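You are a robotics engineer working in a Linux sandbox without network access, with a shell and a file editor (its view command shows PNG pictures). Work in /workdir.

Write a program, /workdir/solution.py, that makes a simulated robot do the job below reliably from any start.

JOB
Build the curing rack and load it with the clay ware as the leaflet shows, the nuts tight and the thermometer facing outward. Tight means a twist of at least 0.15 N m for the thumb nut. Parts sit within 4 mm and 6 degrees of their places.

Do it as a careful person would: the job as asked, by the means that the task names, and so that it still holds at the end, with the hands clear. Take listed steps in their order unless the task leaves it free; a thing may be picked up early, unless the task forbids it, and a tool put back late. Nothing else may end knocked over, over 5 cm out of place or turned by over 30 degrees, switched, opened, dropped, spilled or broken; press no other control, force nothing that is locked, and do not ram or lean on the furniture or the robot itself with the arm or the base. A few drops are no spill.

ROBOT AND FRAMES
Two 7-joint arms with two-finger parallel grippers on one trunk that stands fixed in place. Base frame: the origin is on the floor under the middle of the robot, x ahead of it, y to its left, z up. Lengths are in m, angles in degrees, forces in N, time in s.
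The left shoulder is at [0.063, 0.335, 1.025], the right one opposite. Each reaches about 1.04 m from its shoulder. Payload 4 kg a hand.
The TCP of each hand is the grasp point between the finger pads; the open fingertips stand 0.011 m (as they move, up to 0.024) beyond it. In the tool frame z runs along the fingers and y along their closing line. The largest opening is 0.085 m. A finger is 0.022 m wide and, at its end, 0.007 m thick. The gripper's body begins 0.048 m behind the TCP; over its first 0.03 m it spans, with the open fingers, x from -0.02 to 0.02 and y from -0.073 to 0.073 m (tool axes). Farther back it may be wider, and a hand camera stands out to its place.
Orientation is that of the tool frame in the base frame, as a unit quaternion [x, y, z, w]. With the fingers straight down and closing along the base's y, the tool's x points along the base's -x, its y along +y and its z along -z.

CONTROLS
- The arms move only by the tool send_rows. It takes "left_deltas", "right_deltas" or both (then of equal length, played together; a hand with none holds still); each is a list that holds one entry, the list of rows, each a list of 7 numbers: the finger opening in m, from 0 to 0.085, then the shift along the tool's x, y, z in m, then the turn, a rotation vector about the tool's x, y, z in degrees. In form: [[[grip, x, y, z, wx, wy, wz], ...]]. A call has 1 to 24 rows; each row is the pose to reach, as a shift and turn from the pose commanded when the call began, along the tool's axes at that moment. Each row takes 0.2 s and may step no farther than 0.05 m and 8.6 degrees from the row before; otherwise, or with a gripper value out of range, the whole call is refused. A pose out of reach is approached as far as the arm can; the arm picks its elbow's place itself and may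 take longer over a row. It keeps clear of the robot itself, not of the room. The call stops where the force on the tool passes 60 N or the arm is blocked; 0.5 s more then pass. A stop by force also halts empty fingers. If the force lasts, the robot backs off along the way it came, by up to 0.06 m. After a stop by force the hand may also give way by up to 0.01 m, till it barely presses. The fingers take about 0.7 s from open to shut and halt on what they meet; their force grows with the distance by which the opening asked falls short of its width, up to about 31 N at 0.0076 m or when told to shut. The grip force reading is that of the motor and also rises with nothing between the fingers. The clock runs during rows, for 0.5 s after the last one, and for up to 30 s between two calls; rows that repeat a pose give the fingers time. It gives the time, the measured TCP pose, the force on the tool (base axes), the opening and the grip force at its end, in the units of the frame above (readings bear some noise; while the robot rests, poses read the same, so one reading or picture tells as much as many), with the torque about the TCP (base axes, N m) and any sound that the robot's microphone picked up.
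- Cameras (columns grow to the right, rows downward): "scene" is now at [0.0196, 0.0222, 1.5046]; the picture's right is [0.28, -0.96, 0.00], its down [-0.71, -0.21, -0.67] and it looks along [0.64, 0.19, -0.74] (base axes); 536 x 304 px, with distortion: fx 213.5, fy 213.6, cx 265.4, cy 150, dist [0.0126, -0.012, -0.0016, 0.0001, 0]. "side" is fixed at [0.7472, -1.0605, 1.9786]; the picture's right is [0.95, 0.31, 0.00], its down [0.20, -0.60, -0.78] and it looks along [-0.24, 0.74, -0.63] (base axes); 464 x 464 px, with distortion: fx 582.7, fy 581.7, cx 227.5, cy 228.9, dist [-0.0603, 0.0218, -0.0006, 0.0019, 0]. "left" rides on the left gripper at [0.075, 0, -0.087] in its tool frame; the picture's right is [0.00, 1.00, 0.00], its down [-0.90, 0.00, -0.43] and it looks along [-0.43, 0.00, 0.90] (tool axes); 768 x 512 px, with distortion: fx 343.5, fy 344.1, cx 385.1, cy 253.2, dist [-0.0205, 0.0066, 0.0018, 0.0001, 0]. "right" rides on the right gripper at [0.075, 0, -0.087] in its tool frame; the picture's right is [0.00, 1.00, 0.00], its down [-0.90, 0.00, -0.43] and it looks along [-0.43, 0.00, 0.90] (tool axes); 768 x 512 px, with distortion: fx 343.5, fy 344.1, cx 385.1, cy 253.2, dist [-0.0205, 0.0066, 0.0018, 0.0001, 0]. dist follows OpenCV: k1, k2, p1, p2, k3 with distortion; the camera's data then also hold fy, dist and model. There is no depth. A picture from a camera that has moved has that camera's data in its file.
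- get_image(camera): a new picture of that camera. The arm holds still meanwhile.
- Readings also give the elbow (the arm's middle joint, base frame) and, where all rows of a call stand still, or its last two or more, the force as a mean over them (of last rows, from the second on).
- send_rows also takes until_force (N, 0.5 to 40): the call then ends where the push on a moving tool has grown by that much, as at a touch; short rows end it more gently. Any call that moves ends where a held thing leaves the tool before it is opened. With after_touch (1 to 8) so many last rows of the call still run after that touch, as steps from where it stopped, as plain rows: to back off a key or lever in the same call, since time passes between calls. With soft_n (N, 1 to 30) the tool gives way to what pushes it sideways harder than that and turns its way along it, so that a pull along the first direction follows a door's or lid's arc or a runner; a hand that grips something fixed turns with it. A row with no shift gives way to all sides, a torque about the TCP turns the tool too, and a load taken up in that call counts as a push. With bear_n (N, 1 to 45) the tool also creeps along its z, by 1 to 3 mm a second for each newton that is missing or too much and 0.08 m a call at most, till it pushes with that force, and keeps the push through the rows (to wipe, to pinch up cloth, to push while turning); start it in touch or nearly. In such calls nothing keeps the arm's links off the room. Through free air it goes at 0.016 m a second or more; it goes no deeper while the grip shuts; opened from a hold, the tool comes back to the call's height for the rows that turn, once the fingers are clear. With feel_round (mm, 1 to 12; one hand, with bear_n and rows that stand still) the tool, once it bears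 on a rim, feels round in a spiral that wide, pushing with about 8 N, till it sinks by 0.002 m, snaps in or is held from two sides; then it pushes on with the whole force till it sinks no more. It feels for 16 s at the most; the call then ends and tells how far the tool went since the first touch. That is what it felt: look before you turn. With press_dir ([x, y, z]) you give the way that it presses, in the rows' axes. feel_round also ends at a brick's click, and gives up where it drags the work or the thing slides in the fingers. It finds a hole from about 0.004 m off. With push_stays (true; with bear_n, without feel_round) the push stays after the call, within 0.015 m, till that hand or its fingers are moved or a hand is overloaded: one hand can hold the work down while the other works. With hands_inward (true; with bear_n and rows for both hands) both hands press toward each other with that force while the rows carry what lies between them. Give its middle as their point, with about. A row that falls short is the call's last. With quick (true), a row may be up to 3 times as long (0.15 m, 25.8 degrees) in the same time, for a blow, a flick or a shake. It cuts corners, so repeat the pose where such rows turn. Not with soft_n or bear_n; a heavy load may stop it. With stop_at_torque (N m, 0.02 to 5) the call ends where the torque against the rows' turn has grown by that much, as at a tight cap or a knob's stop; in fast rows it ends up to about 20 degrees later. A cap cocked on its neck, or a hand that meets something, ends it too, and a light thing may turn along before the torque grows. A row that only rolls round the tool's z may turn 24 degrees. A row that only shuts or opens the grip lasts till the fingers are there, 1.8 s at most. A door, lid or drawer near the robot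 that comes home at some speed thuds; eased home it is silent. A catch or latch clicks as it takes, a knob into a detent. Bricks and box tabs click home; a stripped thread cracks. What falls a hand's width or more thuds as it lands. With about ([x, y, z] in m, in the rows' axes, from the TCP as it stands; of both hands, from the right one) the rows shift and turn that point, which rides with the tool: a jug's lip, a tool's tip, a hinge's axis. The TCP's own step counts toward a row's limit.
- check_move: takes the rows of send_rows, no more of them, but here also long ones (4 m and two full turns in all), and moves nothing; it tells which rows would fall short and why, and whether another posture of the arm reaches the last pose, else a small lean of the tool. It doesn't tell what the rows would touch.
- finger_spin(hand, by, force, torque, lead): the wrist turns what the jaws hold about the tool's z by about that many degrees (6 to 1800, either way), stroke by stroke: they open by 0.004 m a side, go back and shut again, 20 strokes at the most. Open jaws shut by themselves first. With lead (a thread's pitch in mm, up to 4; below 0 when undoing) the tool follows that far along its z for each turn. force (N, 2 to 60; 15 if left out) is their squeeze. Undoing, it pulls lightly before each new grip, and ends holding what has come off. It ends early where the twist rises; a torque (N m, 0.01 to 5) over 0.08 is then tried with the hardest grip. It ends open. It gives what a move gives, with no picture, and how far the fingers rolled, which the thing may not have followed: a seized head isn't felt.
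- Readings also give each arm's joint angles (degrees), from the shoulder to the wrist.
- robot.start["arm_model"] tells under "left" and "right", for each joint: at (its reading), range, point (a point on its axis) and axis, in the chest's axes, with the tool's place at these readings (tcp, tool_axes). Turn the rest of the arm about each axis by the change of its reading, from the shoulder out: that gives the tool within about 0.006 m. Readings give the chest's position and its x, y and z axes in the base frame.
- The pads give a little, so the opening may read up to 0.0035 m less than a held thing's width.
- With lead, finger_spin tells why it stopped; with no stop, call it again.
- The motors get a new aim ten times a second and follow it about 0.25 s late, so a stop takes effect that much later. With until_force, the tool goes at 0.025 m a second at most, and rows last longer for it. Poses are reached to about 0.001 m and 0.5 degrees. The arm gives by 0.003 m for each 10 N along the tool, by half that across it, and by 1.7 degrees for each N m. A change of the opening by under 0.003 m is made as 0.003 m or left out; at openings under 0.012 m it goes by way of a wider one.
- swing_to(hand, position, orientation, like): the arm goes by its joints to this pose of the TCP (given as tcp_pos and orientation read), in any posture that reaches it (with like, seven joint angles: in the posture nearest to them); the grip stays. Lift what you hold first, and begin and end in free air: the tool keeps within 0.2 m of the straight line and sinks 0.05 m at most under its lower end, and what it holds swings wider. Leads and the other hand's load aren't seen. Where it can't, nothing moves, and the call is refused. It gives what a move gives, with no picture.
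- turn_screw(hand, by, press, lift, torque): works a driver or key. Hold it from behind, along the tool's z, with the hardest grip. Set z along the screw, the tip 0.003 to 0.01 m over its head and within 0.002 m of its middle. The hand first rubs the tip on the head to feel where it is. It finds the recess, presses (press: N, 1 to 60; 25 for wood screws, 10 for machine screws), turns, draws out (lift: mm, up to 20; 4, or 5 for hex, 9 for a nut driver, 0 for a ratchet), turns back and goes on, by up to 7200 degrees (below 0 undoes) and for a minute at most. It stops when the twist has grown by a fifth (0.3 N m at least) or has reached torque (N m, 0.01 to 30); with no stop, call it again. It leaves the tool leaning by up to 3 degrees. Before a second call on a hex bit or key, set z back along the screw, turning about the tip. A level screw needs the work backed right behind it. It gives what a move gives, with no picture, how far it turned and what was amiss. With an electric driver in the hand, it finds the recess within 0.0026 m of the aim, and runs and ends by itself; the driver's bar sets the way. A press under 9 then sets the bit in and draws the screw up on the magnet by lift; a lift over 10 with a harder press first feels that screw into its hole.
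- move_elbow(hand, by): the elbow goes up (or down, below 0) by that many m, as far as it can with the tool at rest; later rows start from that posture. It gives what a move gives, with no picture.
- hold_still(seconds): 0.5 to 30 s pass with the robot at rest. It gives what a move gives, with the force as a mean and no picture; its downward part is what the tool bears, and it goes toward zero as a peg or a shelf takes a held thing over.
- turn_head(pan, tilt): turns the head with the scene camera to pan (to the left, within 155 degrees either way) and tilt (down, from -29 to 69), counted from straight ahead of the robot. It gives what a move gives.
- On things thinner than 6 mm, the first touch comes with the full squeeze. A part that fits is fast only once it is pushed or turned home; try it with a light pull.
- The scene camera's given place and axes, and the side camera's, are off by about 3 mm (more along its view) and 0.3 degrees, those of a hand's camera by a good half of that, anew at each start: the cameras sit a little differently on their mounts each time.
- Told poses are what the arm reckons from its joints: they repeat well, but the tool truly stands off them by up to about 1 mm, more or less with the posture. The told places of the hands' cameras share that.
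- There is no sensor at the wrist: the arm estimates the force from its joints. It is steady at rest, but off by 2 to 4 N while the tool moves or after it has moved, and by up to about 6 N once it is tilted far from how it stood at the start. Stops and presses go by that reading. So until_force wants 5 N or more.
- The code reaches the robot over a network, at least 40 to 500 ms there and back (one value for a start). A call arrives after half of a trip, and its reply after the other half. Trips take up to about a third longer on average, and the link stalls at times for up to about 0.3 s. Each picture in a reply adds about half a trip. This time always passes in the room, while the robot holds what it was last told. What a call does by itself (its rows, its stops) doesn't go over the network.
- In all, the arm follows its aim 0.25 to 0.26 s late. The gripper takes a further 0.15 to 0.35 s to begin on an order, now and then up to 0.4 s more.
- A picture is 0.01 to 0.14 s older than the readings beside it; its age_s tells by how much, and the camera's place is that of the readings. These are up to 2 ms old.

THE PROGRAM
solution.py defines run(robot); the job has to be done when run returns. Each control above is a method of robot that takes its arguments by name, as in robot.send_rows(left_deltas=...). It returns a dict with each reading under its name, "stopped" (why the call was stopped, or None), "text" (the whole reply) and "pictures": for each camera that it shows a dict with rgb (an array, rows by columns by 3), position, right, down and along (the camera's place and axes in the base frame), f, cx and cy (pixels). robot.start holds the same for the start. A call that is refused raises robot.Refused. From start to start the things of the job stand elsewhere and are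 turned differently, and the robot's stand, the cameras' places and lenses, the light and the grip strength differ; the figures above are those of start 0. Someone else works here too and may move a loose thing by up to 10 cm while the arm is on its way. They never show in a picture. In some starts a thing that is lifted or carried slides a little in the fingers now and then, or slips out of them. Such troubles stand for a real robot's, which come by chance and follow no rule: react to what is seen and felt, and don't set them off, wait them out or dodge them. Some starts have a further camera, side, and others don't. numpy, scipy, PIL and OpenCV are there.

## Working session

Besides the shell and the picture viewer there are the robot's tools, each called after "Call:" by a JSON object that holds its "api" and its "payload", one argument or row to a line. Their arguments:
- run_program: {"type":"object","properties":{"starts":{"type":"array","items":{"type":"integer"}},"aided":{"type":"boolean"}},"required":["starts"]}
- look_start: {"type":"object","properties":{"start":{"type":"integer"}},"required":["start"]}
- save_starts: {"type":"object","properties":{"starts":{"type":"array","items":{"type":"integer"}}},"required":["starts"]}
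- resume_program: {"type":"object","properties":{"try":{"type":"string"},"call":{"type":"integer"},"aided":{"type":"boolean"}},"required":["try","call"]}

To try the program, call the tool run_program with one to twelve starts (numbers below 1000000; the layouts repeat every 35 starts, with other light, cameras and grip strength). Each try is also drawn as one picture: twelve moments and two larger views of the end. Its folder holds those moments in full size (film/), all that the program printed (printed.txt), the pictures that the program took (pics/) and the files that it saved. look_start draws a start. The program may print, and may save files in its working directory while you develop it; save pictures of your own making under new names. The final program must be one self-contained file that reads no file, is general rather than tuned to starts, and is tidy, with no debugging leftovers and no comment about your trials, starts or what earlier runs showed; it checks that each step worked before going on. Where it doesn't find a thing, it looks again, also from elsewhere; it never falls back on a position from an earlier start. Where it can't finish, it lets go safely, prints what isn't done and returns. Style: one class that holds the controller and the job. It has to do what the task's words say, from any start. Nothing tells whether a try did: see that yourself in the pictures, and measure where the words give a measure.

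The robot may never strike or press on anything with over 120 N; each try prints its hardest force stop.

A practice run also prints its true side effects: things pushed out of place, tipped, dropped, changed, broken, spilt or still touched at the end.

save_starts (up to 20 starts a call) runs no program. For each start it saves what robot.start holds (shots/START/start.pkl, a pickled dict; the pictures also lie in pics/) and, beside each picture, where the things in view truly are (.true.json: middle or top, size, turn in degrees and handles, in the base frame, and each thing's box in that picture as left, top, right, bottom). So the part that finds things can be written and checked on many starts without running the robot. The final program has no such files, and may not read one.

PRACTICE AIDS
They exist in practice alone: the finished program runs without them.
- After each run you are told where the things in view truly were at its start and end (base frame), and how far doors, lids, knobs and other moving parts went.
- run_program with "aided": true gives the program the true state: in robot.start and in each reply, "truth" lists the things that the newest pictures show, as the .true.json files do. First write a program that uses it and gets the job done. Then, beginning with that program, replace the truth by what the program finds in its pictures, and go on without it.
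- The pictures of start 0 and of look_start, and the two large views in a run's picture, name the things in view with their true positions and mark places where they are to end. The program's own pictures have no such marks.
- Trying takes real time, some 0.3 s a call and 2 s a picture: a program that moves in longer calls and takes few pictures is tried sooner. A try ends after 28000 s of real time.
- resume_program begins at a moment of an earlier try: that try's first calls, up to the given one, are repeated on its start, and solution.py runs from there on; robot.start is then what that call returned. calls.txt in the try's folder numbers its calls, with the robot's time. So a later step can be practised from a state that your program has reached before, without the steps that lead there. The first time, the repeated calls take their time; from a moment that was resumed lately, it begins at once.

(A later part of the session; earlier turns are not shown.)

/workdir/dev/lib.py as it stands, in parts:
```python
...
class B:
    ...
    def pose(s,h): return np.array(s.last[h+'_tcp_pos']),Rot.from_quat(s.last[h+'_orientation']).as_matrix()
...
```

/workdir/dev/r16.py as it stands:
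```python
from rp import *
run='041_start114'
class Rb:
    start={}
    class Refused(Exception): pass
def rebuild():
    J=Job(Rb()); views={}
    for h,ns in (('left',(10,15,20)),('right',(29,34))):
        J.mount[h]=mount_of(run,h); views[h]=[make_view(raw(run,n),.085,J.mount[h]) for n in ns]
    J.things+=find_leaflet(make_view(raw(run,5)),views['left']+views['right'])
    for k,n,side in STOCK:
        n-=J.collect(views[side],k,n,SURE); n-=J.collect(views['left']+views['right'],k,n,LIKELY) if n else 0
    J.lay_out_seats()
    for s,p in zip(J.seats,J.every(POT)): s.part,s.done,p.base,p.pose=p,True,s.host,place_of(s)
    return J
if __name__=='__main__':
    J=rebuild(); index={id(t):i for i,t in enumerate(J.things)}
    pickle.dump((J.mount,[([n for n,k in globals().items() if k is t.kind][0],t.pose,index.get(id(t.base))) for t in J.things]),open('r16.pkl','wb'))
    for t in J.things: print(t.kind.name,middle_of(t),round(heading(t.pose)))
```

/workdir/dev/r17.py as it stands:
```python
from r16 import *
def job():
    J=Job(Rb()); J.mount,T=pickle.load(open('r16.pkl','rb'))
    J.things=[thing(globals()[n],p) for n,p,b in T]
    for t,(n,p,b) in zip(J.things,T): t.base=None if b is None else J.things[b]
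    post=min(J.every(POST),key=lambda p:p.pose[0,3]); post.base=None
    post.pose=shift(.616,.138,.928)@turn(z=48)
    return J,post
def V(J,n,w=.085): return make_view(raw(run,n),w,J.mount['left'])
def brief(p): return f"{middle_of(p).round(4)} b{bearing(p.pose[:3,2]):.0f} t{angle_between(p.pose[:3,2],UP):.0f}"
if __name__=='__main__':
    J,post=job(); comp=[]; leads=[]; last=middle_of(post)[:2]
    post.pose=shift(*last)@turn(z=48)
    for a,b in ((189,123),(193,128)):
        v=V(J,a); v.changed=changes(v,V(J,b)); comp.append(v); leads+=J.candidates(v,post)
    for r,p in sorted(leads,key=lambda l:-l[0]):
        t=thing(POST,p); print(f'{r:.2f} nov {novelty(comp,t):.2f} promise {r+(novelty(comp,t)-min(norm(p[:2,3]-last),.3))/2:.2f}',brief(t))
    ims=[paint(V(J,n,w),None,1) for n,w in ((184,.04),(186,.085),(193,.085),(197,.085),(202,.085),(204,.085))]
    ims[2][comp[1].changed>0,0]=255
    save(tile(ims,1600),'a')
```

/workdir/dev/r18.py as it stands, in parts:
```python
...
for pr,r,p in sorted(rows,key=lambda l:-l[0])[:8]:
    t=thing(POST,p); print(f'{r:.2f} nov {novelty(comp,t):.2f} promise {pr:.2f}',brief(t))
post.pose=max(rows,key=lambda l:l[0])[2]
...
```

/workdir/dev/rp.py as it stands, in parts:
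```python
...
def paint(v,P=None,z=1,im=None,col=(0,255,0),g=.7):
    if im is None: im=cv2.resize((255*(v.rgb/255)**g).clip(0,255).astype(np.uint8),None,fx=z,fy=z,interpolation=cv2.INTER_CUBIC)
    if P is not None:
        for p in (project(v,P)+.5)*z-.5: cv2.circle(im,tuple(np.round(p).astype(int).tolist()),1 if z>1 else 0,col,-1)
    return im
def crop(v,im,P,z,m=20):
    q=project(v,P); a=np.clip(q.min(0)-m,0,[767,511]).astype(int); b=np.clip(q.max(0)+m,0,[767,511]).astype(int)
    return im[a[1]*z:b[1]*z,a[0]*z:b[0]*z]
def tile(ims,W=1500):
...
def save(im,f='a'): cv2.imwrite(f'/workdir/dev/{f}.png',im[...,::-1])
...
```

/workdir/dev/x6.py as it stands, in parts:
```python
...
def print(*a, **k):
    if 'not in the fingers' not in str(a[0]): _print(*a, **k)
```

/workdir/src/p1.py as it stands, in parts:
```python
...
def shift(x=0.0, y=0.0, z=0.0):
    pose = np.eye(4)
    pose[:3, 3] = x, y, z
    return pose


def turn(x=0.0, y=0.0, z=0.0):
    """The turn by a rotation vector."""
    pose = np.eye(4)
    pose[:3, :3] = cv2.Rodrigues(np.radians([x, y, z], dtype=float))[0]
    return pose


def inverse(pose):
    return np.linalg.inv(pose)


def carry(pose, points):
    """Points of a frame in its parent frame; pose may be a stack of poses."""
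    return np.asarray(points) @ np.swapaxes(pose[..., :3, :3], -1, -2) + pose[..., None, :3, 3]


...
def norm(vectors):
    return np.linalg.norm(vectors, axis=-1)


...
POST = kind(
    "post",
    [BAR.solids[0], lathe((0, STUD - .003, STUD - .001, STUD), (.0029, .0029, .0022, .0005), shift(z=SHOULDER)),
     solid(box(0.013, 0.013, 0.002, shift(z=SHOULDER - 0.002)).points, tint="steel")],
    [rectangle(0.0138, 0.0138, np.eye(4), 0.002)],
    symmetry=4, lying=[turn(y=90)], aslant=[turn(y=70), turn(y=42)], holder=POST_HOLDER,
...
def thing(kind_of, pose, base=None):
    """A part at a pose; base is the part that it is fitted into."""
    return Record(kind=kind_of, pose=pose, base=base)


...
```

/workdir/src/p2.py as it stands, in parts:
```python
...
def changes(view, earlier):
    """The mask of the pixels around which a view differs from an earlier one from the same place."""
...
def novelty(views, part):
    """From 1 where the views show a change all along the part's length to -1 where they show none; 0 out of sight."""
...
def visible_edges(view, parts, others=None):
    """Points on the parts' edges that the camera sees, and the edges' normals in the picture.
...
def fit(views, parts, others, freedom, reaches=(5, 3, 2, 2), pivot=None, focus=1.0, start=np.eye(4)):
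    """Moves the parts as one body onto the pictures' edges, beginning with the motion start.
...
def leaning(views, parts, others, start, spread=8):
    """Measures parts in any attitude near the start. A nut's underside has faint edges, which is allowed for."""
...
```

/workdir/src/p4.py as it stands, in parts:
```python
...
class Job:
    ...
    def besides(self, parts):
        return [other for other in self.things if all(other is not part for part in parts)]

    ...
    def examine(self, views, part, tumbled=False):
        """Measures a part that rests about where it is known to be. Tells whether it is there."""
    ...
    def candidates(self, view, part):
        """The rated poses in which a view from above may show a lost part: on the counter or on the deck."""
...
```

View /workdir/dev/a.png

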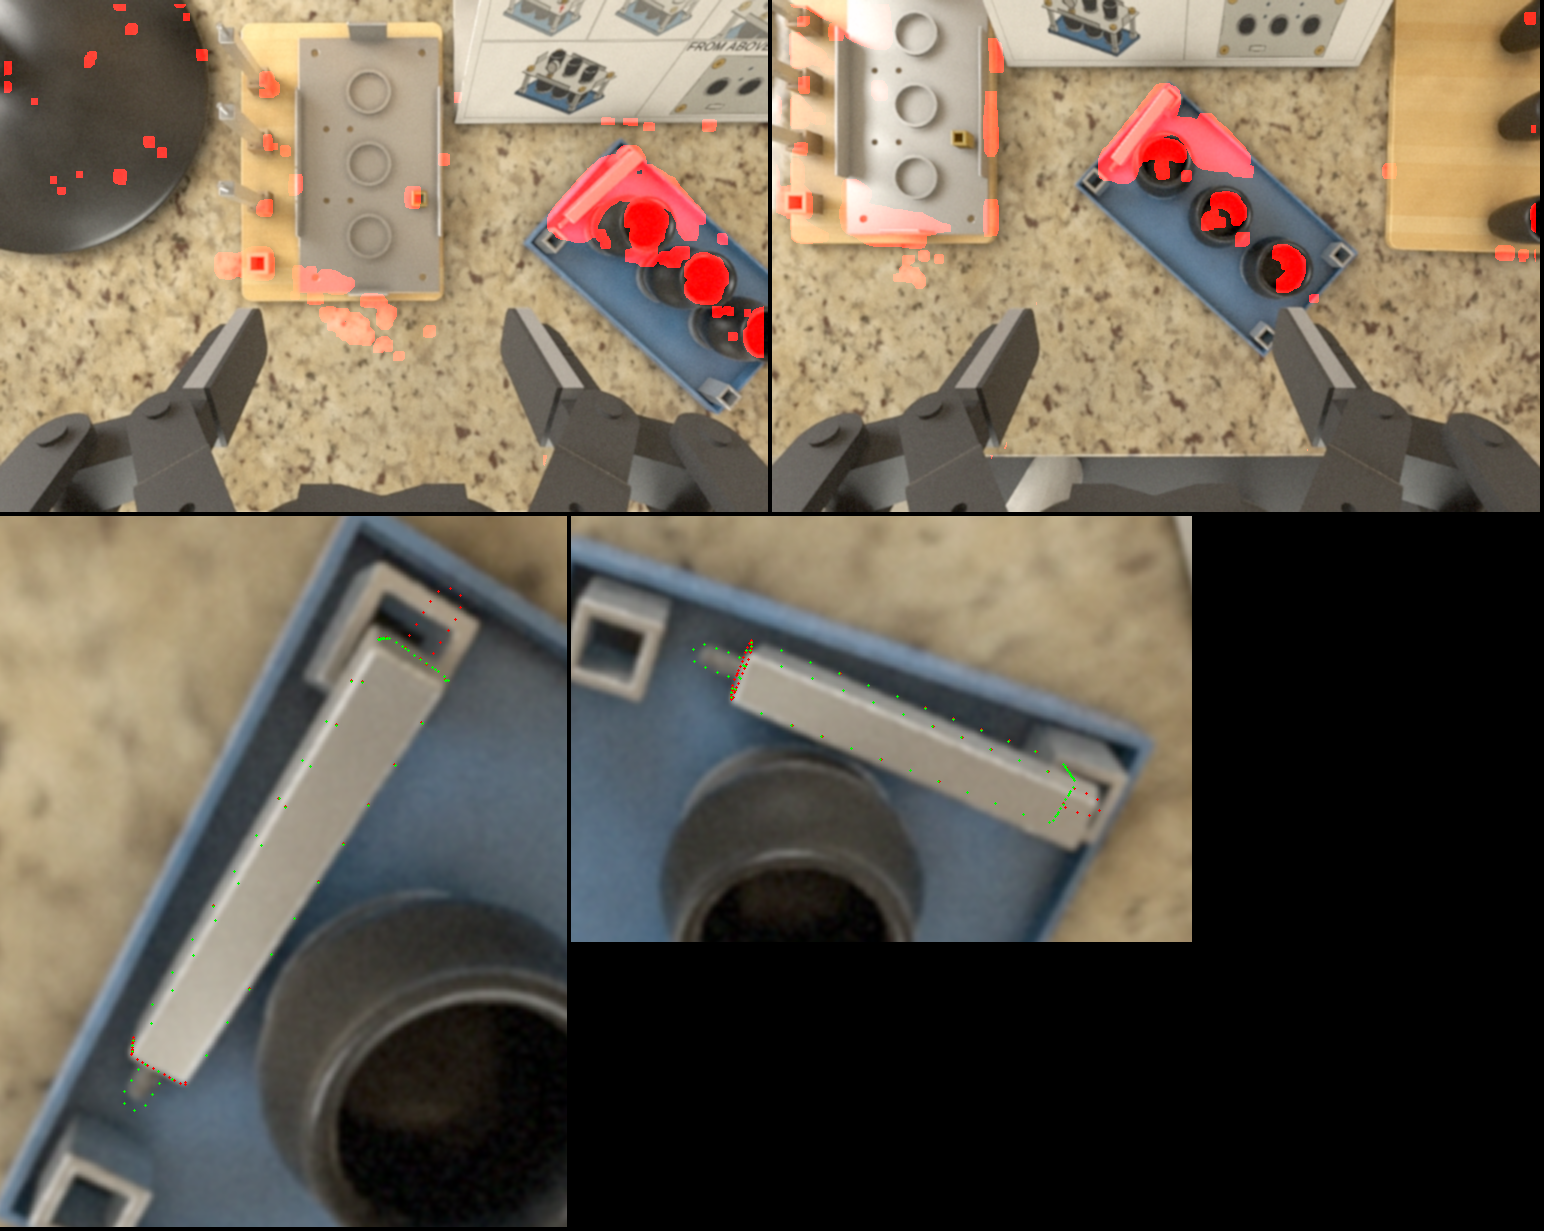

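```bash
cd /workdir/dev && export OMP_NUM_THREADS=1 OPENBLAS_NUM_THREADS=1 && cat > r19.py <<'EOF'
from r17 import *
ims=[]
for n in map(int,sys.argv[1:]):
    im=cv2.resize(raw(run,n)['rgb'],None,fx=.39,fy=.39,interpolation=cv2.INTER_AREA); cv2.putText(im,str(n),(4,16),0,.6,(255,0,0),2); ims.append(im)
save(tile(ims,1530),'a')
EOF
python3 r19.py 207 209 214 218 223 225 228 230 235 239 241 244 249 253 255 257 260 267 275 279 282 285 288 290 294 303 307 311 316 318 320 322 327 331 333
cd ../runs; grep -h -B3 "fill SEATED post" 03[4-9]*/log.txt | grep "examine" | sed 's/.* q\([0-9.]*\) s\([0-9.]*\).*/\1\/\2/' | sort -n | tr '\n' ' '; echo; grep -h -B3 "fill SEATED thermo" 03[4-9]*/log.txt | grep "examine" | sed 's/.* q\([0-9.]*\) s\([0-9.]*\).*/\1\/\2/' | sort -n | tr '\n' ' '
```

```text
0.96/0.64 1.16/0.68 1.17/0.61 1.22/0.65 1.23/0.67 1.26/0.62 1.37/0.56 1.38/0.60 1.38/0.61 1.40/0.66 1.40/0.69 1.40/0.69 1.41/0.65 1.41/0.65 1.41/0.66 1.42/0.61 1.42/0.62 1.43/0.66 1.43/0.68 1.44/0.61 1.44/0.61 1.45/0.60 1.46/0.60 1.46/0.62 1.47/0.62 1.48/0.66 1.49/0.61 1.49/0.62 1.50/0.62 1.51/0.60 1.52/0.62 1.53/0.63 1.54/0.67 1.55/0.65 1.55/0.66 1.55/0.71 1.57/0.59 1.57/0.61 1.57/0.66 1.58/0.65 1.59/0.67 1.65/0.60 1.67/0.59 1.67/0.68 1.71/0.64 1.77/0.68 1.80/0.61 
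1.45/0.80 1.50/0.74 1.58/0.83 1.59/0.72 1.62/0.92 1.68/0.84 
```

View /workdir/dev/a.png

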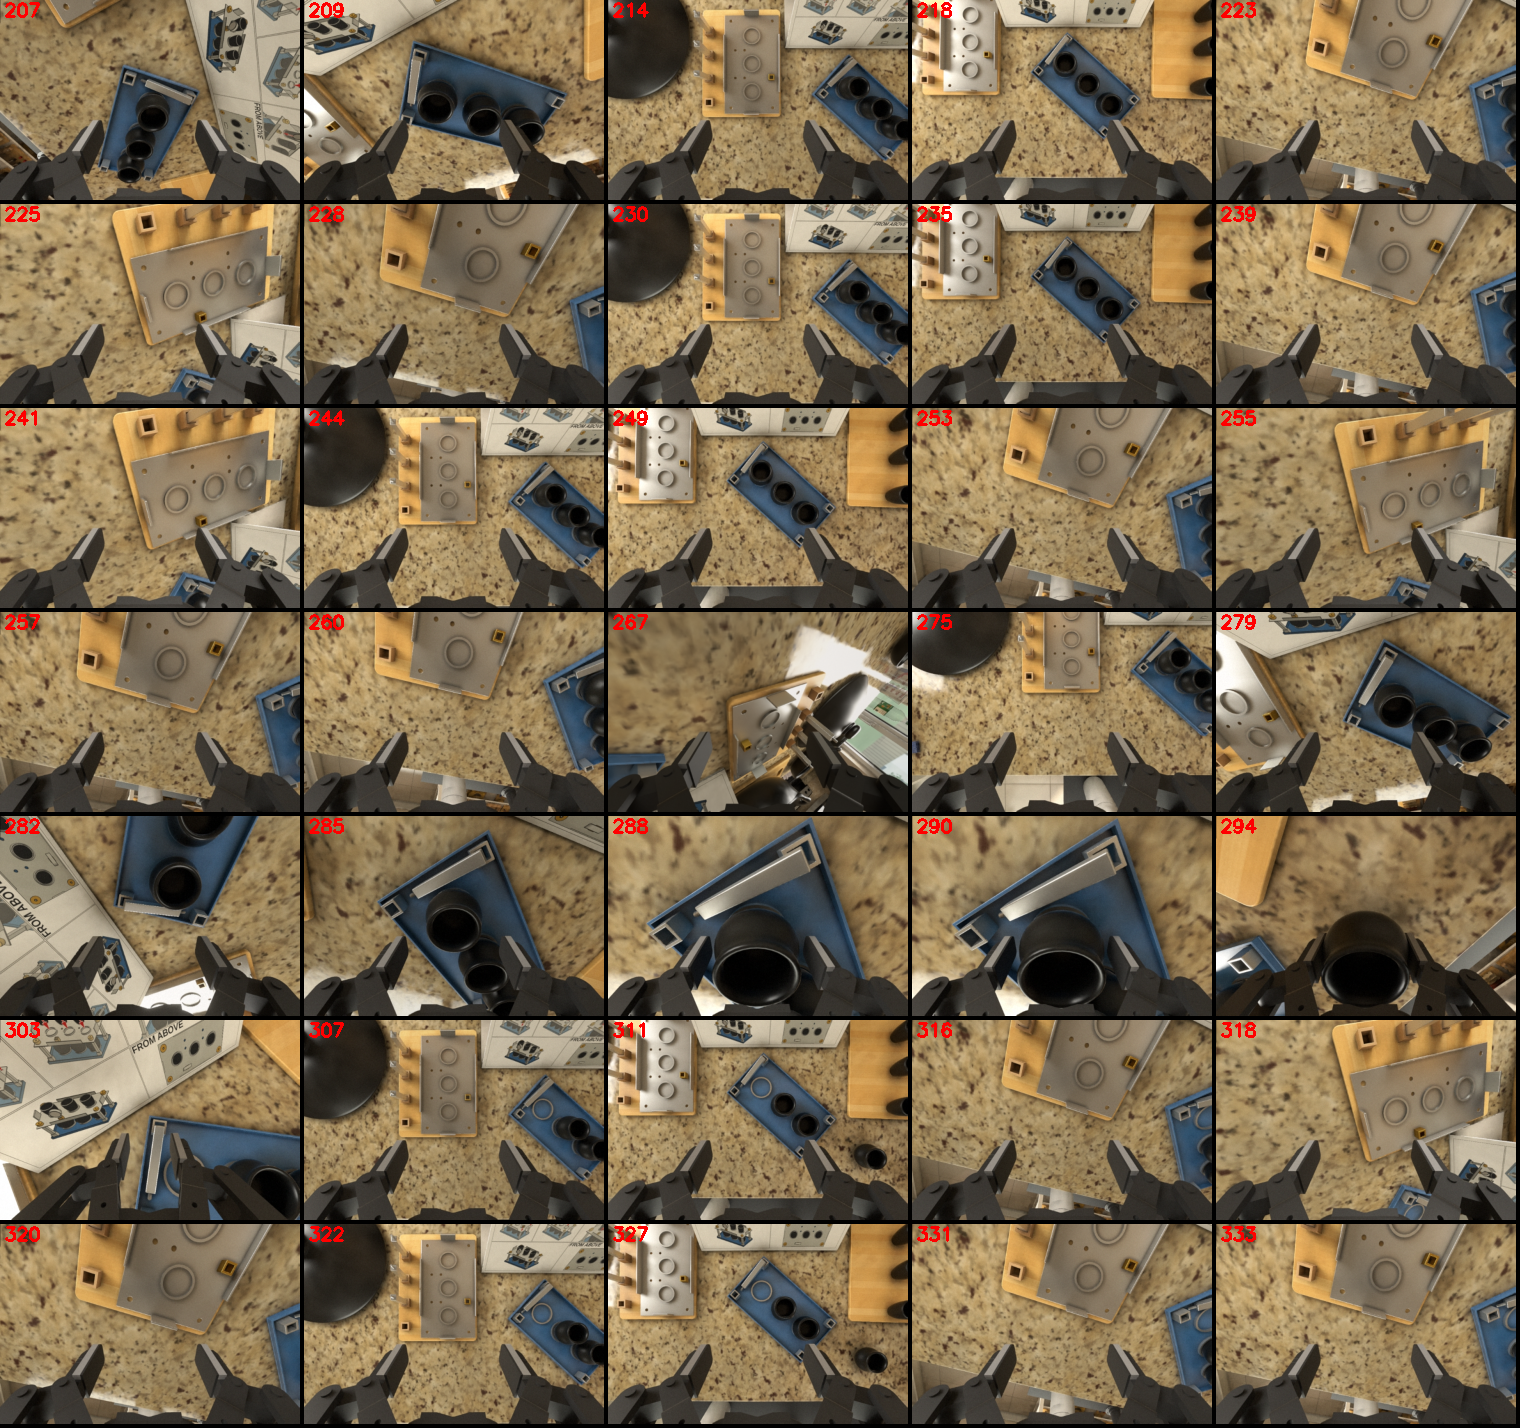

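```bash
cd /workdir/dev && export OMP_NUM_THREADS=1 OPENBLAS_NUM_THREADS=1 && cat > r20.py <<'EOF'
from r17 import *
J,post=job()
def q(v,t): 
    r=fit([v],[t],[],[.001,.001,0,0,0,.5],(3,2)); return r.quality if r.share>.5 else np.nan
for pair in ((197,202),(214,218),(307,311)):
    comp=[]; leads=[]; last=np.array([.6,.15]); post.pose=shift(*last)@turn(z=48)
    for a,b in zip(pair,(123,128)):
        v=V(J,a); v.earlier=V(J,b); v.changed=changes(v,v.earlier); comp.append(v); leads+=J.candidates(v,post)
    rows=[(r+(novelty(comp,thing(POST,p))-min(norm(p[:2,3]-last),.3))/2,r,p) for r,p in leads]
    print(pair)
    for pr,r,p in sorted(rows,key=lambda l:-l[0])[:8]:
        t=thing(POST,p); print(f'{r:.2f} nov {novelty(comp,t):.2f} promise {pr:.2f}',brief(t),[f'{q(v,t):.2f}/{q(v.earlier,t):.2f}' for v in comp])
# the true pose from many views
vs=[V(J,n) for n in (204,207,209,279,282)]
post.pose=shift(.5724,.1752,.9253)@turn(z=134)@turn(y=90)@shift(*-POST.middle); others=J.besides([post])
best=[]
for lean in (8,12,16):
  for roll in (0,20,-20):
    for dx in (-.008,-.004,0):
        st=shift(z=.01)@post.pose@shift(z=.05+dx)@turn(y=lean)@turn(z=roll)@shift(z=-.05)@inverse(post.pose)
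        r=leaning(vs,[post],others,st); best.append((r.quality,r.motion@post.pose))
qq,P=max(best,key=lambda b:b[0]); t=thing(POST,P); print('true',qq,brief(t),P[:3,:3],[round(leaning([v],[t],others,np.eye(4)).quality,2) for v in vs],[f'{q(v,t):.2f}/{q(v.earlier,t):.2f}' for v in comp])
np.save('true114.npy',P)
for a,b in ((223,225),(239,241),(316,318)):
    post.pose=shift(0.4668,0.4538,0.9526)@turn(z=-91)@turn(y=70)@shift(*-POST.middle)
    print(a,J.examine([V(J,a)],post,True),round(post.quality,2),brief(post),J.examine([V(J,a),V(J,b)],post,True),round(post.quality,2),brief(post),novelty(comp,post),[f'{q(v,post):.2f}/{q(v.earlier,post):.2f}' for v in comp])
ims=[crop(v,paint(v,visible_edges(v,[t],others)[0],3),carry(P,POST.points),3,20) for v in vs]
ims+=[crop(v,paint(v,visible_edges(v,[post],others)[0],3),carry(post.pose,POST.points),3,20) for v in (V(J,316),V(J,318))]
save(tile(ims,1600),'a')
EOF
python3 r20.py
```

```text
(197, 202)
1.36 nov 0.67 promise 1.63 [0.5487 0.2015 0.9319] b-43 t90 ['1.07/0.89', '1.53/1.31']
1.19 nov 0.83 promise 1.60 [0.5483 0.1137 0.9502] b-134 t70 ['1.24/0.67', '0.27/0.26']
1.00 nov 1.00 promise 1.48 [0.5535 0.2121 0.9699] b117 t42 ['1.20/0.51', '0.32/0.38']
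0.94 nov 1.00 promise 1.43 [0.5527 0.1826 0.9699] b159 t42 ['0.17/0.23', '1.15/0.43']
1.03 nov 1.00 promise 1.38 [0.4668 0.4538 0.9526] b-91 t70 ['0.58/0.43', '1.22/1.40']
0.87 nov 1.00 promise 1.37 [0.5615 0.0977 0.9319] b-130 t90 ['0.92/0.85', '0.40/0.30']
0.97 nov 1.00 promise 1.32 [0.4675 0.456  0.9501] b-90 t70 ['0.60/0.51', '1.24/1.35']
0.94 nov 1.00 promise 1.29 [0.4594 0.429  0.9792] b0 t0 ['-0.16/-0.18', '1.14/1.26']
(214, 218)
1.45 nov 1.00 promise 1.80 [0.4653 0.4699 0.9725] b-93 t42 ['0.32/0.31', '1.77/1.61']
1.30 nov 1.00 promise 1.80 [0.5687 0.1776 0.95  ] b147 t70 ['0.22/0.23', '1.35/0.39']
1.43 nov 1.00 promise 1.78 [0.4654 0.4721 0.9699] b-93 t42 ['0.37/0.33', '1.75/1.61']
1.37 nov 0.50 promise 1.56 [0.5483 0.2013 0.9319] b-43 t90 ['1.08/0.90', '1.58/1.33']
1.18 nov 0.67 promise 1.51 [0.5484 0.1137 0.9502] b-133 t70 ['1.21/0.65', '0.20/0.24']
0.93 nov 1.00 promise 1.41 [0.5523 0.2127 0.9699] b114 t42 ['1.12/0.46', '0.21/0.30']
1.04 nov 1.00 promise 1.39 [0.4661 0.4541 0.9526] b-91 t70 ['0.49/0.42', '1.26/1.37']
1.03 nov 1.00 promise 1.38 [0.4667 0.4564 0.95  ] b-91 t70 ['0.59/0.52', '1.30/1.38']
(307, 311)
1.48 nov 1.00 promise 1.83 [0.4654 0.47   0.9725] b-94 t42 ['0.42/0.32', '1.78/1.61']
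1.46 nov 1.00 promise 1.81 [0.4655 0.4723 0.9699] b-94 t42 ['0.59/0.32', '1.78/1.62']
1.27 nov 0.83 promise 1.64 [0.5484 0.1346 0.9501] b-44 t70 ['1.17/0.73', '0.52/0.47']
1.31 nov 0.50 promise 1.50 [0.5489 0.2019 0.9319] b-44 t90 ['1.05/0.86', '1.51/1.30']
1.08 nov 1.00 promise 1.43 [0.467  0.4544 0.9526] b-91 t70 ['0.57/0.47', '1.32/1.40']
0.92 nov 1.00 promise 1.41 [0.5534 0.1816 0.9699] b160 t42 ['-0.01/0.25', '1.08/0.55']
0.98 nov 1.00 promise 1.41 [0.4986 0.1636 0.95  ] b-65 t70 ['1.06/0.84', '0.33/0.29']
1.04 nov 1.00 promise 1.39 [0.4672 0.4567 0.95  ] b-90 t70 ['0.58/0.52', '1.32/1.38']
true 1.5782642164473322 [0.5741 0.1774 0.9372] b138 t106 [[ 0.2014 -0.6771 -0.7078]
 [-0.2006 -0.7358  0.6468]
 [-0.9587  0.0117 -0.284 ]] [np.float64(1.57), np.float64(1.77), np.float64(1.71), np.float64(1.48), np.float64(1.41)] ['1.51/0.58', '1.64/0.64']
223 True 1.21 [0.4828 0.4647 0.9323] b-91 t95 True 1.13 [0.4753 0.4652 0.934 ] b-96 t94 1.0 ['0.04/0.27', '0.62/0.88']
239 True 1.16 [0.4904 0.4646 0.9336] b-91 t95 True 1.09 [0.4902 0.4645 0.9308] b-91 t93 0.0 ['0.20/0.32', '0.09/0.32']
316 True 1.12 [0.4726 0.4648 0.9331] b-90 t96 True 1.32 [0.4708 0.4654 0.9272] b-92 t97 1.0 ['0.30/0.42', '0.51/0.60']
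```

View /workdir/dev/a.png

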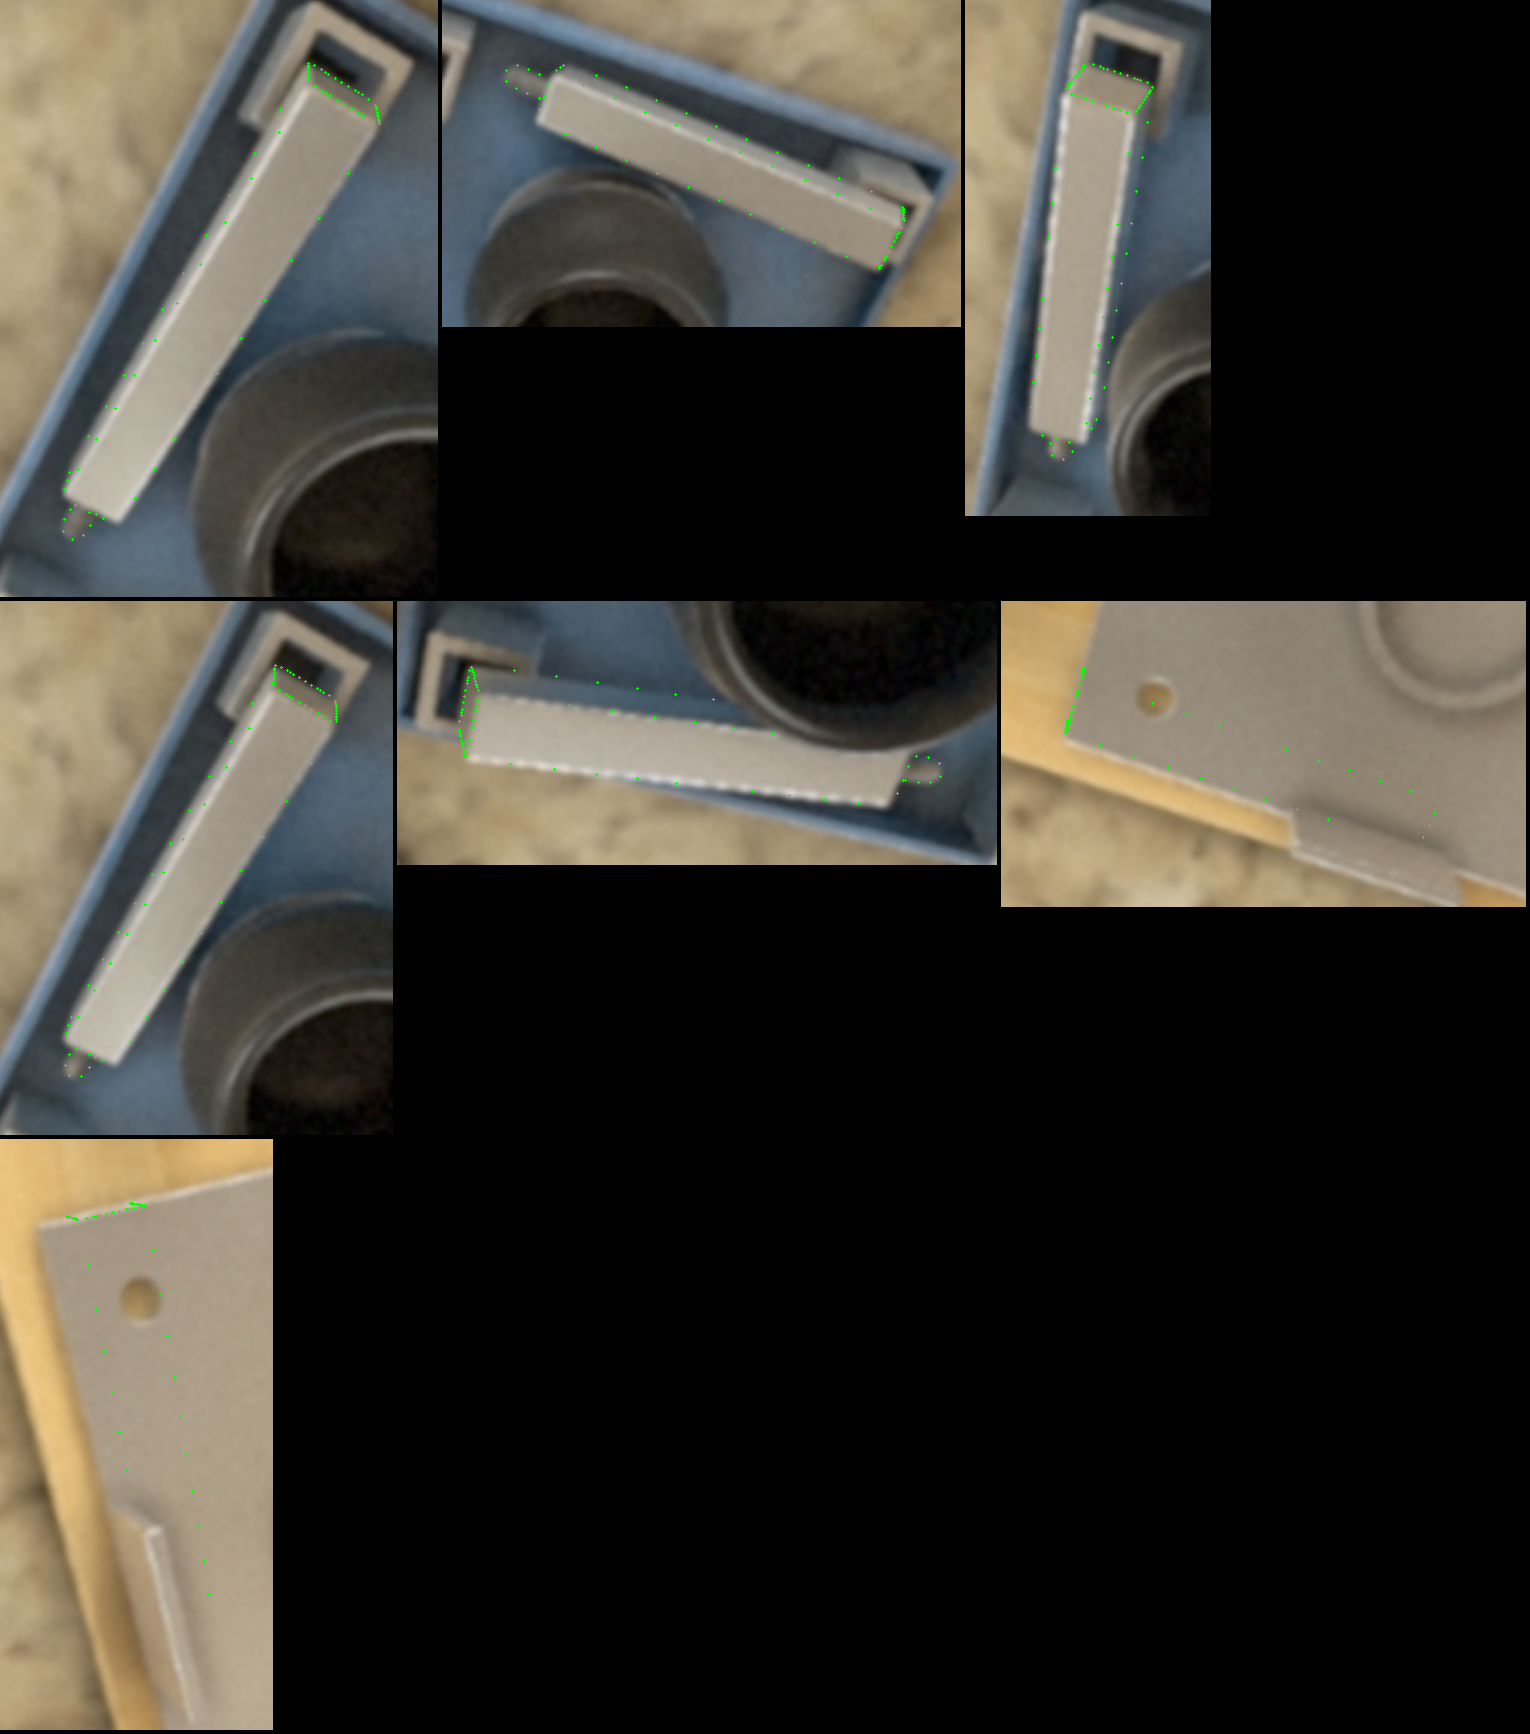

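```bash
cd /workdir/dev && cat q5.py q12.py t6.py | cut -c1-220; grep -c "" ../runs/03[4-9]*/log.txt ../runs/04*/log.txt | tr '\n' ' '; grep -n "seek post\|seek thermo" ../runs/03[6-9]*/log.txt | cut -c1-130
```

```text
from rp import *
CASES=[('036_start3',(0.508, 0.205, 0.932),115,(116,117,118,119)),('036_start3',(0.539, 0.276, 0.949),148,(149,150,124,125)),('036_start3',(0.625, 0.398, 0.944),156,(157,158,151)),
('036_start3',(0.508, 0.151, 0.943),163,(164,165,166)),('036_start3',(0.454, -0.089, 0.949),212,(213,217,227)),('036_start3',(0.481, 0.05, 0.943),212,(216,217,218,219)),
('036_start20',(0.616, 0.139, 0.922),50,(52,53,54)),('036_start20',(0.619, 0.316, 0.935),173,(171,181,166)),('036_start20',(0.566, 0.281, 0.94),173,(171,181,192,194))]
def world(run,n,c):
    v,d=rp(run,n); J=Job(Record(start={}))
    J.things=[p for p in d.parts if not (p.kind is POST and not p.base) and p.pose[2,3]>0.5]
    for t in d.true:
        if t.kind in (PAN,DECK):
            for p in J.things:
                if p.kind is t.kind and norm(p.pose[:3,3]-t.pose[:3,3])>0.01: J.displace(p,t.pose@inverse(p.pose))
    return v,d,J
def tell(p,c,d,r):
    t=min((t for t in d.truth if t['name']=='square post'),key=lambda t:norm(np.array(t['centre'])-c))
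    e=(middle_of(p)-t['centre'])*1000; ax=p.pose[:3,2]
    return f"along{e@ax:5.1f} off{norm(e-ax*(e@ax)):4.1f} t{angle_between(ax,UP):4.0f}/{t['tilt']} q{r.quality:.2f}"
if __name__=='__main__':
  for run,c,o,closes in CASES:
    v,d,J=world(run,o,c); c=np.array(c)
    p=thing(POST,shift(0.5,0.2)); J.things.append(p)
    m=np.zeros(v.clear.shape,np.uint8); cv2.circle(m,tuple(project(v,c).round().astype(int).tolist()),14,1,-1)
    lying=shift(z=BOARD)@POST.lying[0]
    G=[shift(*c[:2])@turn(z=y)@shift(-0.054,0,0) for y in np.arange(0,360,22.5)]
    S=sightings(v,[thing(POST,lying)],G,0.05,10,1.5,mask=m)
    r=best_of(locate(v,[thing(POST,lying)],J.besides([p]),0.008,45,g) for g in S)
    p.pose=r.motion@lying; P0=p.pose
    print(run,c,'find',tell(p,c,d,r))
    r=at_rest([v],[p],J.besides([p]),J.levels(p),True); P1=r.motion@P0; print('    one',tell(thing(POST,P1),c,d,r))
    for n in closes:
        w,e=rp(run,n); p.pose=P1; t0=time.time()
        r=at_rest([v,w],[p],J.besides([p]),J.levels(p),True); p.pose=r.motion@P1
        print('    two',n,tell(p,c,d,r),f"ang{angle_between(v.eye-c,w.eye-c):.0f} {time.time()-t0:.1f}s")
from q5 import *
rng=np.random.default_rng(0)
C=[('037_start3',(0.346,-0.082,0.922),[(66,60),(59,60)]),('037_start3',(0.421,0.112,0.926),[(142,143)]),('037_start20',(0.578,0.047,0.964),[(52,155),(54,57),(56,57),(154,155),(89,90),(98,99)]),
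('036_start3',(0.508, 0.205, 0.932),[(116,117),(118,119)]),('036_start3',(0.539, 0.276, 0.949),[(149,150),(124,125)]),('036_start3',(0.625, 0.398, 0.944),[(157,158),(151,158)]),
('036_start3',(0.508, 0.151, 0.943),[(164,165),(166,165)]),('036_start3',(0.481, 0.05, 0.943),[(216,217),(218,219)]),
('036_start20',(0.616, 0.139, 0.922),[(52,53)]),('036_start20',(0.619, 0.316, 0.935),[(171,181),(166,171)]),('036_start20',(0.566, 0.281, 0.94),[(171,181),(192,194)])]
for run,c,pairs in C:
  c=np.array(c)
  for a,b in pairs:
    v,d,J=world(run,a,c); w,e=rp(run,b)
    p=thing(POST,shift(*(c[:2]+rng.normal(0,.007,2)),0.932)@turn(z=rng.uniform(0,360))@turn(y=90)@shift(*-POST.middle)); J.things.append(p); t0=time.time()
    ok=J.examine([v],p,True); s=f"{run[4:]} {a} {tell(p,c,d,p)}"
    ok=J.examine([v,w],p,True); ax=p.pose[:3,2]; A=np.eye(3)-np.outer(ax,ax)
    print(s,'|',b,tell(p,c,d,p),f"ang{angle_between(A@(v.eye-c),A@(w.eye-c)):.0f} {time.time()-t0:.1f}s")
from rp import *
def job(run,name):
    d=Record(**pickle.load(open(f'/workdir/runs/{run}/{name}.pkl','rb')))
    J=Job(Record(start={})); J.things=[thing(globals()[n],p) for n,p,b in d.things]
    for t,(n,p,b) in zip(J.things,d.things): t.base=None if b is None else J.things[b]
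    J.seats=[Record(kind=globals()[k],host=J.things[h],offset=o,part=None if p is None else J.things[p],**m) for k,h,o,p,m in d.seats]
    return J
if __name__=='__main__':
  J=job('034_start0','s1548'); th=J.every(THERMOMETER)[0]; seat=J.seats[-1]; goal=place_of(seat); obs=J.besides([th])
  spot=J.free_spots(th)[0]; print(spot[:3,3],lowest(th))
  def show(n,P,G):
    b=plan_transfer(thing(THERMOMETER,P),G,obs,[]); print(n,round(b.cost,2),*([b.hand,round(tilt_of(P@b.grip)),round(tilt_of(G@b.spin@b.grip))] if b.cost<np.inf else []))
  stop=J.next_move(seat)[1].goal
  for n,P in (('real',th.pose),('real+2',shift(z=.002)@th.pose),('stop',stop),('stop-2',shift(z=-.002)@stop)):
    show(n+' goal',P,goal); show(n+' spot',P,spot)
  show('standing',spot,goal)
  print(th.pose,stop)
../runs/034_start0/log.txt:841 ../runs/034_start14/log.txt:390 ../runs/035_start14/log.txt:20 ../runs/036_start20/log.txt:520 ../runs/036_start3/log.txt:549 ../runs/037_start20/log.txt:384 ../runs/037_start3/log.txt:353 ../runs/038_start0/log.txt:447 ../runs/038_start71/log.txt:425 ../runs/038_start74/log.txt:458 ../runs/038_start76/log.txt:558 ../runs/038_start78/log.txt:411 ../runs/039_start72/log.txt:482 ../runs/039_start81/log.txt:431 ../runs/039_start84/log.txt:160 ../runs/040_start84/log.txt:20 ../runs/036_start20/log.txt:111:  306.5 c162  seek post(0.6149,0.0864,1.0144 y-41.3 t3.9)
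../runs/036_start20/log.txt:313:  835.6 c432  seek post(0.5932,0.2564,1.0160 y71.6 t2.4)
../runs/036_start20/log.txt:320:  855.1 c440    seek post(0.4994,0.1450,0.9270 y112.0 t91.2)
../runs/036_start20/log.txt:334:  889.7 c455    seek post(0.5706,0.1208,0.9302 y90.9 t91.6)
../runs/036_start20/log.txt:418: 1134.8 c581  seek post(0.5690,0.2213,1.0145 y-45.3 t0.8)
../runs/036_start20/log.txt:467: 1339.7 c687  seek post(0.5420,0.2118,1.0158 y-39.3 t2.2)
../runs/036_start20/log.txt:481: 1396.8 c716    seek post(0.5574,-0.1408,0.9731 y26.5 t0.0)
../runs/036_start3/log.txt:136:  431.6 c211  seek post(0.5500,0.1624,1.0590 y-0.1 t0.1)
../runs/036_start3/log.txt:173:  576.4 c277    seek post(0.5973,-0.0426,0.9686 y-87.9 t170.4)
../runs/036_start3/log.txt:239:  822.3 c364  seek post(0.5115,0.2050,1.0459 y-0.2 t0.2)
../runs/036_start3/log.txt:306: 1041.5 c438  seek post(0.6104,0.3210,1.0153 y-0.4 t0.3)
../runs/036_start3/log.txt:335: 1135.9 c486  seek post(0.5069,0.1977,1.0212 y-40.6 t5.2)
../runs/036_start3/log.txt:461: 1547.6 c736    seek post(0.7471,0.4317,0.9735 y-117.6 t176.5)
../runs/036_start3/log.txt:473: 1605.9 c761    seek post(0.5459,0.1165,0.9292 y-54.8 t91.7)
../runs/036_start3/log.txt:500: 1703.7 c807    seek post(0.5267,0.1060,0.9305 y155.2 t82.0)
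../runs/036_start3/log.txt:516: 1754.8 c830    seek post(0.4109,0.0519,0.9254 y-59.4 t92.0)
../runs/037_start20/log.txt:65:  213.9 c114  seek post(0.5800,0.2590,1.0534 y-20.5 t4.2)
../runs/037_start20/log.txt:100:  299.2 c163  seek post(0.5508,-0.0919,1.0556 y-55.1 t1.0)
../runs/037_start20/log.txt:143:  554.3 c272    seek post(0.2270,0.4436,0.9319 y-88.9 t90.0)
../runs/037_start20/log.txt:166:  670.9 c317    seek post(0.5678,0.0433,0.9494 y60.9 t127.9)
../runs/037_start20/log.txt:184:  778.4 c350    seek post(0.5775,0.0313,0.9260 y-101.5 t90.0)
../runs/037_start20/log.txt:194:  834.9 c369    seek post(0.5704,0.0330,0.9292 y-110.6 t83.3)
../runs/037_start20/log.txt:216:  948.3 c401    seek post(0.5676,0.0423,0.9483 y61.6 t126.3)
../runs/037_start20/log.txt:233: 1008.6 c432  seek post(0.6277,0.3235,1.0538 y-22.9 t1.2)
../runs/037_start20/log.txt:258: 1152.6 c475    seek post(0.5686,0.0433,0.9500 y61.7 t128.7)
../runs/037_start20/log.txt:276: 1263.1 c508    seek post(0.5772,0.0310,0.9260 y-104.9 t90.0)
../runs/037_start20/log.txt:296: 1337.5 c543    seek post(0.5601,0.0348,0.9261 y-150.7 t90.0)
../runs/037_start20/log.txt:346: 1468.9 c609  seek post(0.4161,0.0815,1.0541 y-61.0 t0.4)
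../runs/037_start3/log.txt:63:  227.8 c112  seek post(0.5139,0.0954,1.0561 y-0.5 t0.1)
../runs/037_start3/log.txt:138:  480.0 c260  seek post(0.3903,-0.0879,1.0349 y-90.5 t0.1)
../runs/037_start3/log.txt:147:  524.6 c279    seek post(0.3949,-0.0493,0.9244 y91.9 t90.0)
../runs/037_start3/log.txt:255: 1058.2 c480  seek post(0.5812,0.3282,1.0554 y0.9 t0.0)
../runs/037_start3/log.txt:289: 1146.7 c528  seek post(0.4084,0.1605,1.0367 y-0.9 t0.1)
../runs/038_start76/log.txt:214:  708.7 c424    seek post(0.3308,-0.0811,0.9792 y-90.3 t0.0)
../runs/039_start72/log.txt:329: 1106.7 c530  seek thermometer(0.6071,-0.0320,0.9852 y-87.7 t0.1)
../runs/039_start72/log.txt:338: 1138.0 c543   seek thermometer(0.6782,-0.0113,0.9320 y-100.6 t90.0)
../runs/039_start72/log.txt:348: 1212.2 c570   seek thermometer(0.6656,-0.0105,0.9133 y131.0 t32.7)
../runs/039_start72/log.txt:358: 1250.9 c584   seek thermometer(0.6756,-0.0161,0.9320 y53.6 t90.0)
../runs/039_start72/log.txt:374: 1329.5 c615   seek thermometer(0.6776,-0.0065,0.9319 y105.8 t90.0)
../runs/039_start72/log.txt:384: 1360.5 c628   seek thermometer(0.6756,-0.0170,0.9320 y50.1 t90.0)
../runs/039_start72/log.txt:394: 1402.6 c646   seek thermometer(0.6720,0.0007,0.9319 y146.8 t90.0)
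../runs/039_start72/log.txt:406: 1447.2 c666   seek thermometer(0.6770,-0.0035,0.9320 y-61.5 t90.0)
../runs/039_start72/log.txt:419: 1500.5 c688   seek thermometer(0.6773,-0.0028,0.9320 y122.4 t90.0)
../runs/039_start72/log.txt:429: 1544.2 c706   seek thermometer(0.6738,-0.0001,0.9321 y-38.2 t90.0)
../runs/039_start72/log.txt:439: 1592.6 c726   seek thermometer(0.6782,0.0553,0.9372 y-94.7 t11.3)
../runs/039_start72/log.txt:452: 1648.6 c748   seek thermometer(0.6771,-0.0039,0.9321 y118.0 t90.0)
../runs/039_start72/log.txt:464: 1695.3 c768   seek thermometer(0.6725,0.0007,0.9320 y-32.8 t90.0)
../runs/039_start72/log.txt:474: 1738.8 c786   seek thermometer(0.6780,-0.0120,0.9321 y76.5 t90.0)
../runs/039_start81/log.txt:294: 1089.5 c483  seek thermometer(0.4937,0.1888,1.1008 y-89.9 t0.2)
../runs/039_start81/log.txt:338: 1297.5 c546    seek thermometer(0.5067,0.1694,1.0143 y94.5 t90.0)
```

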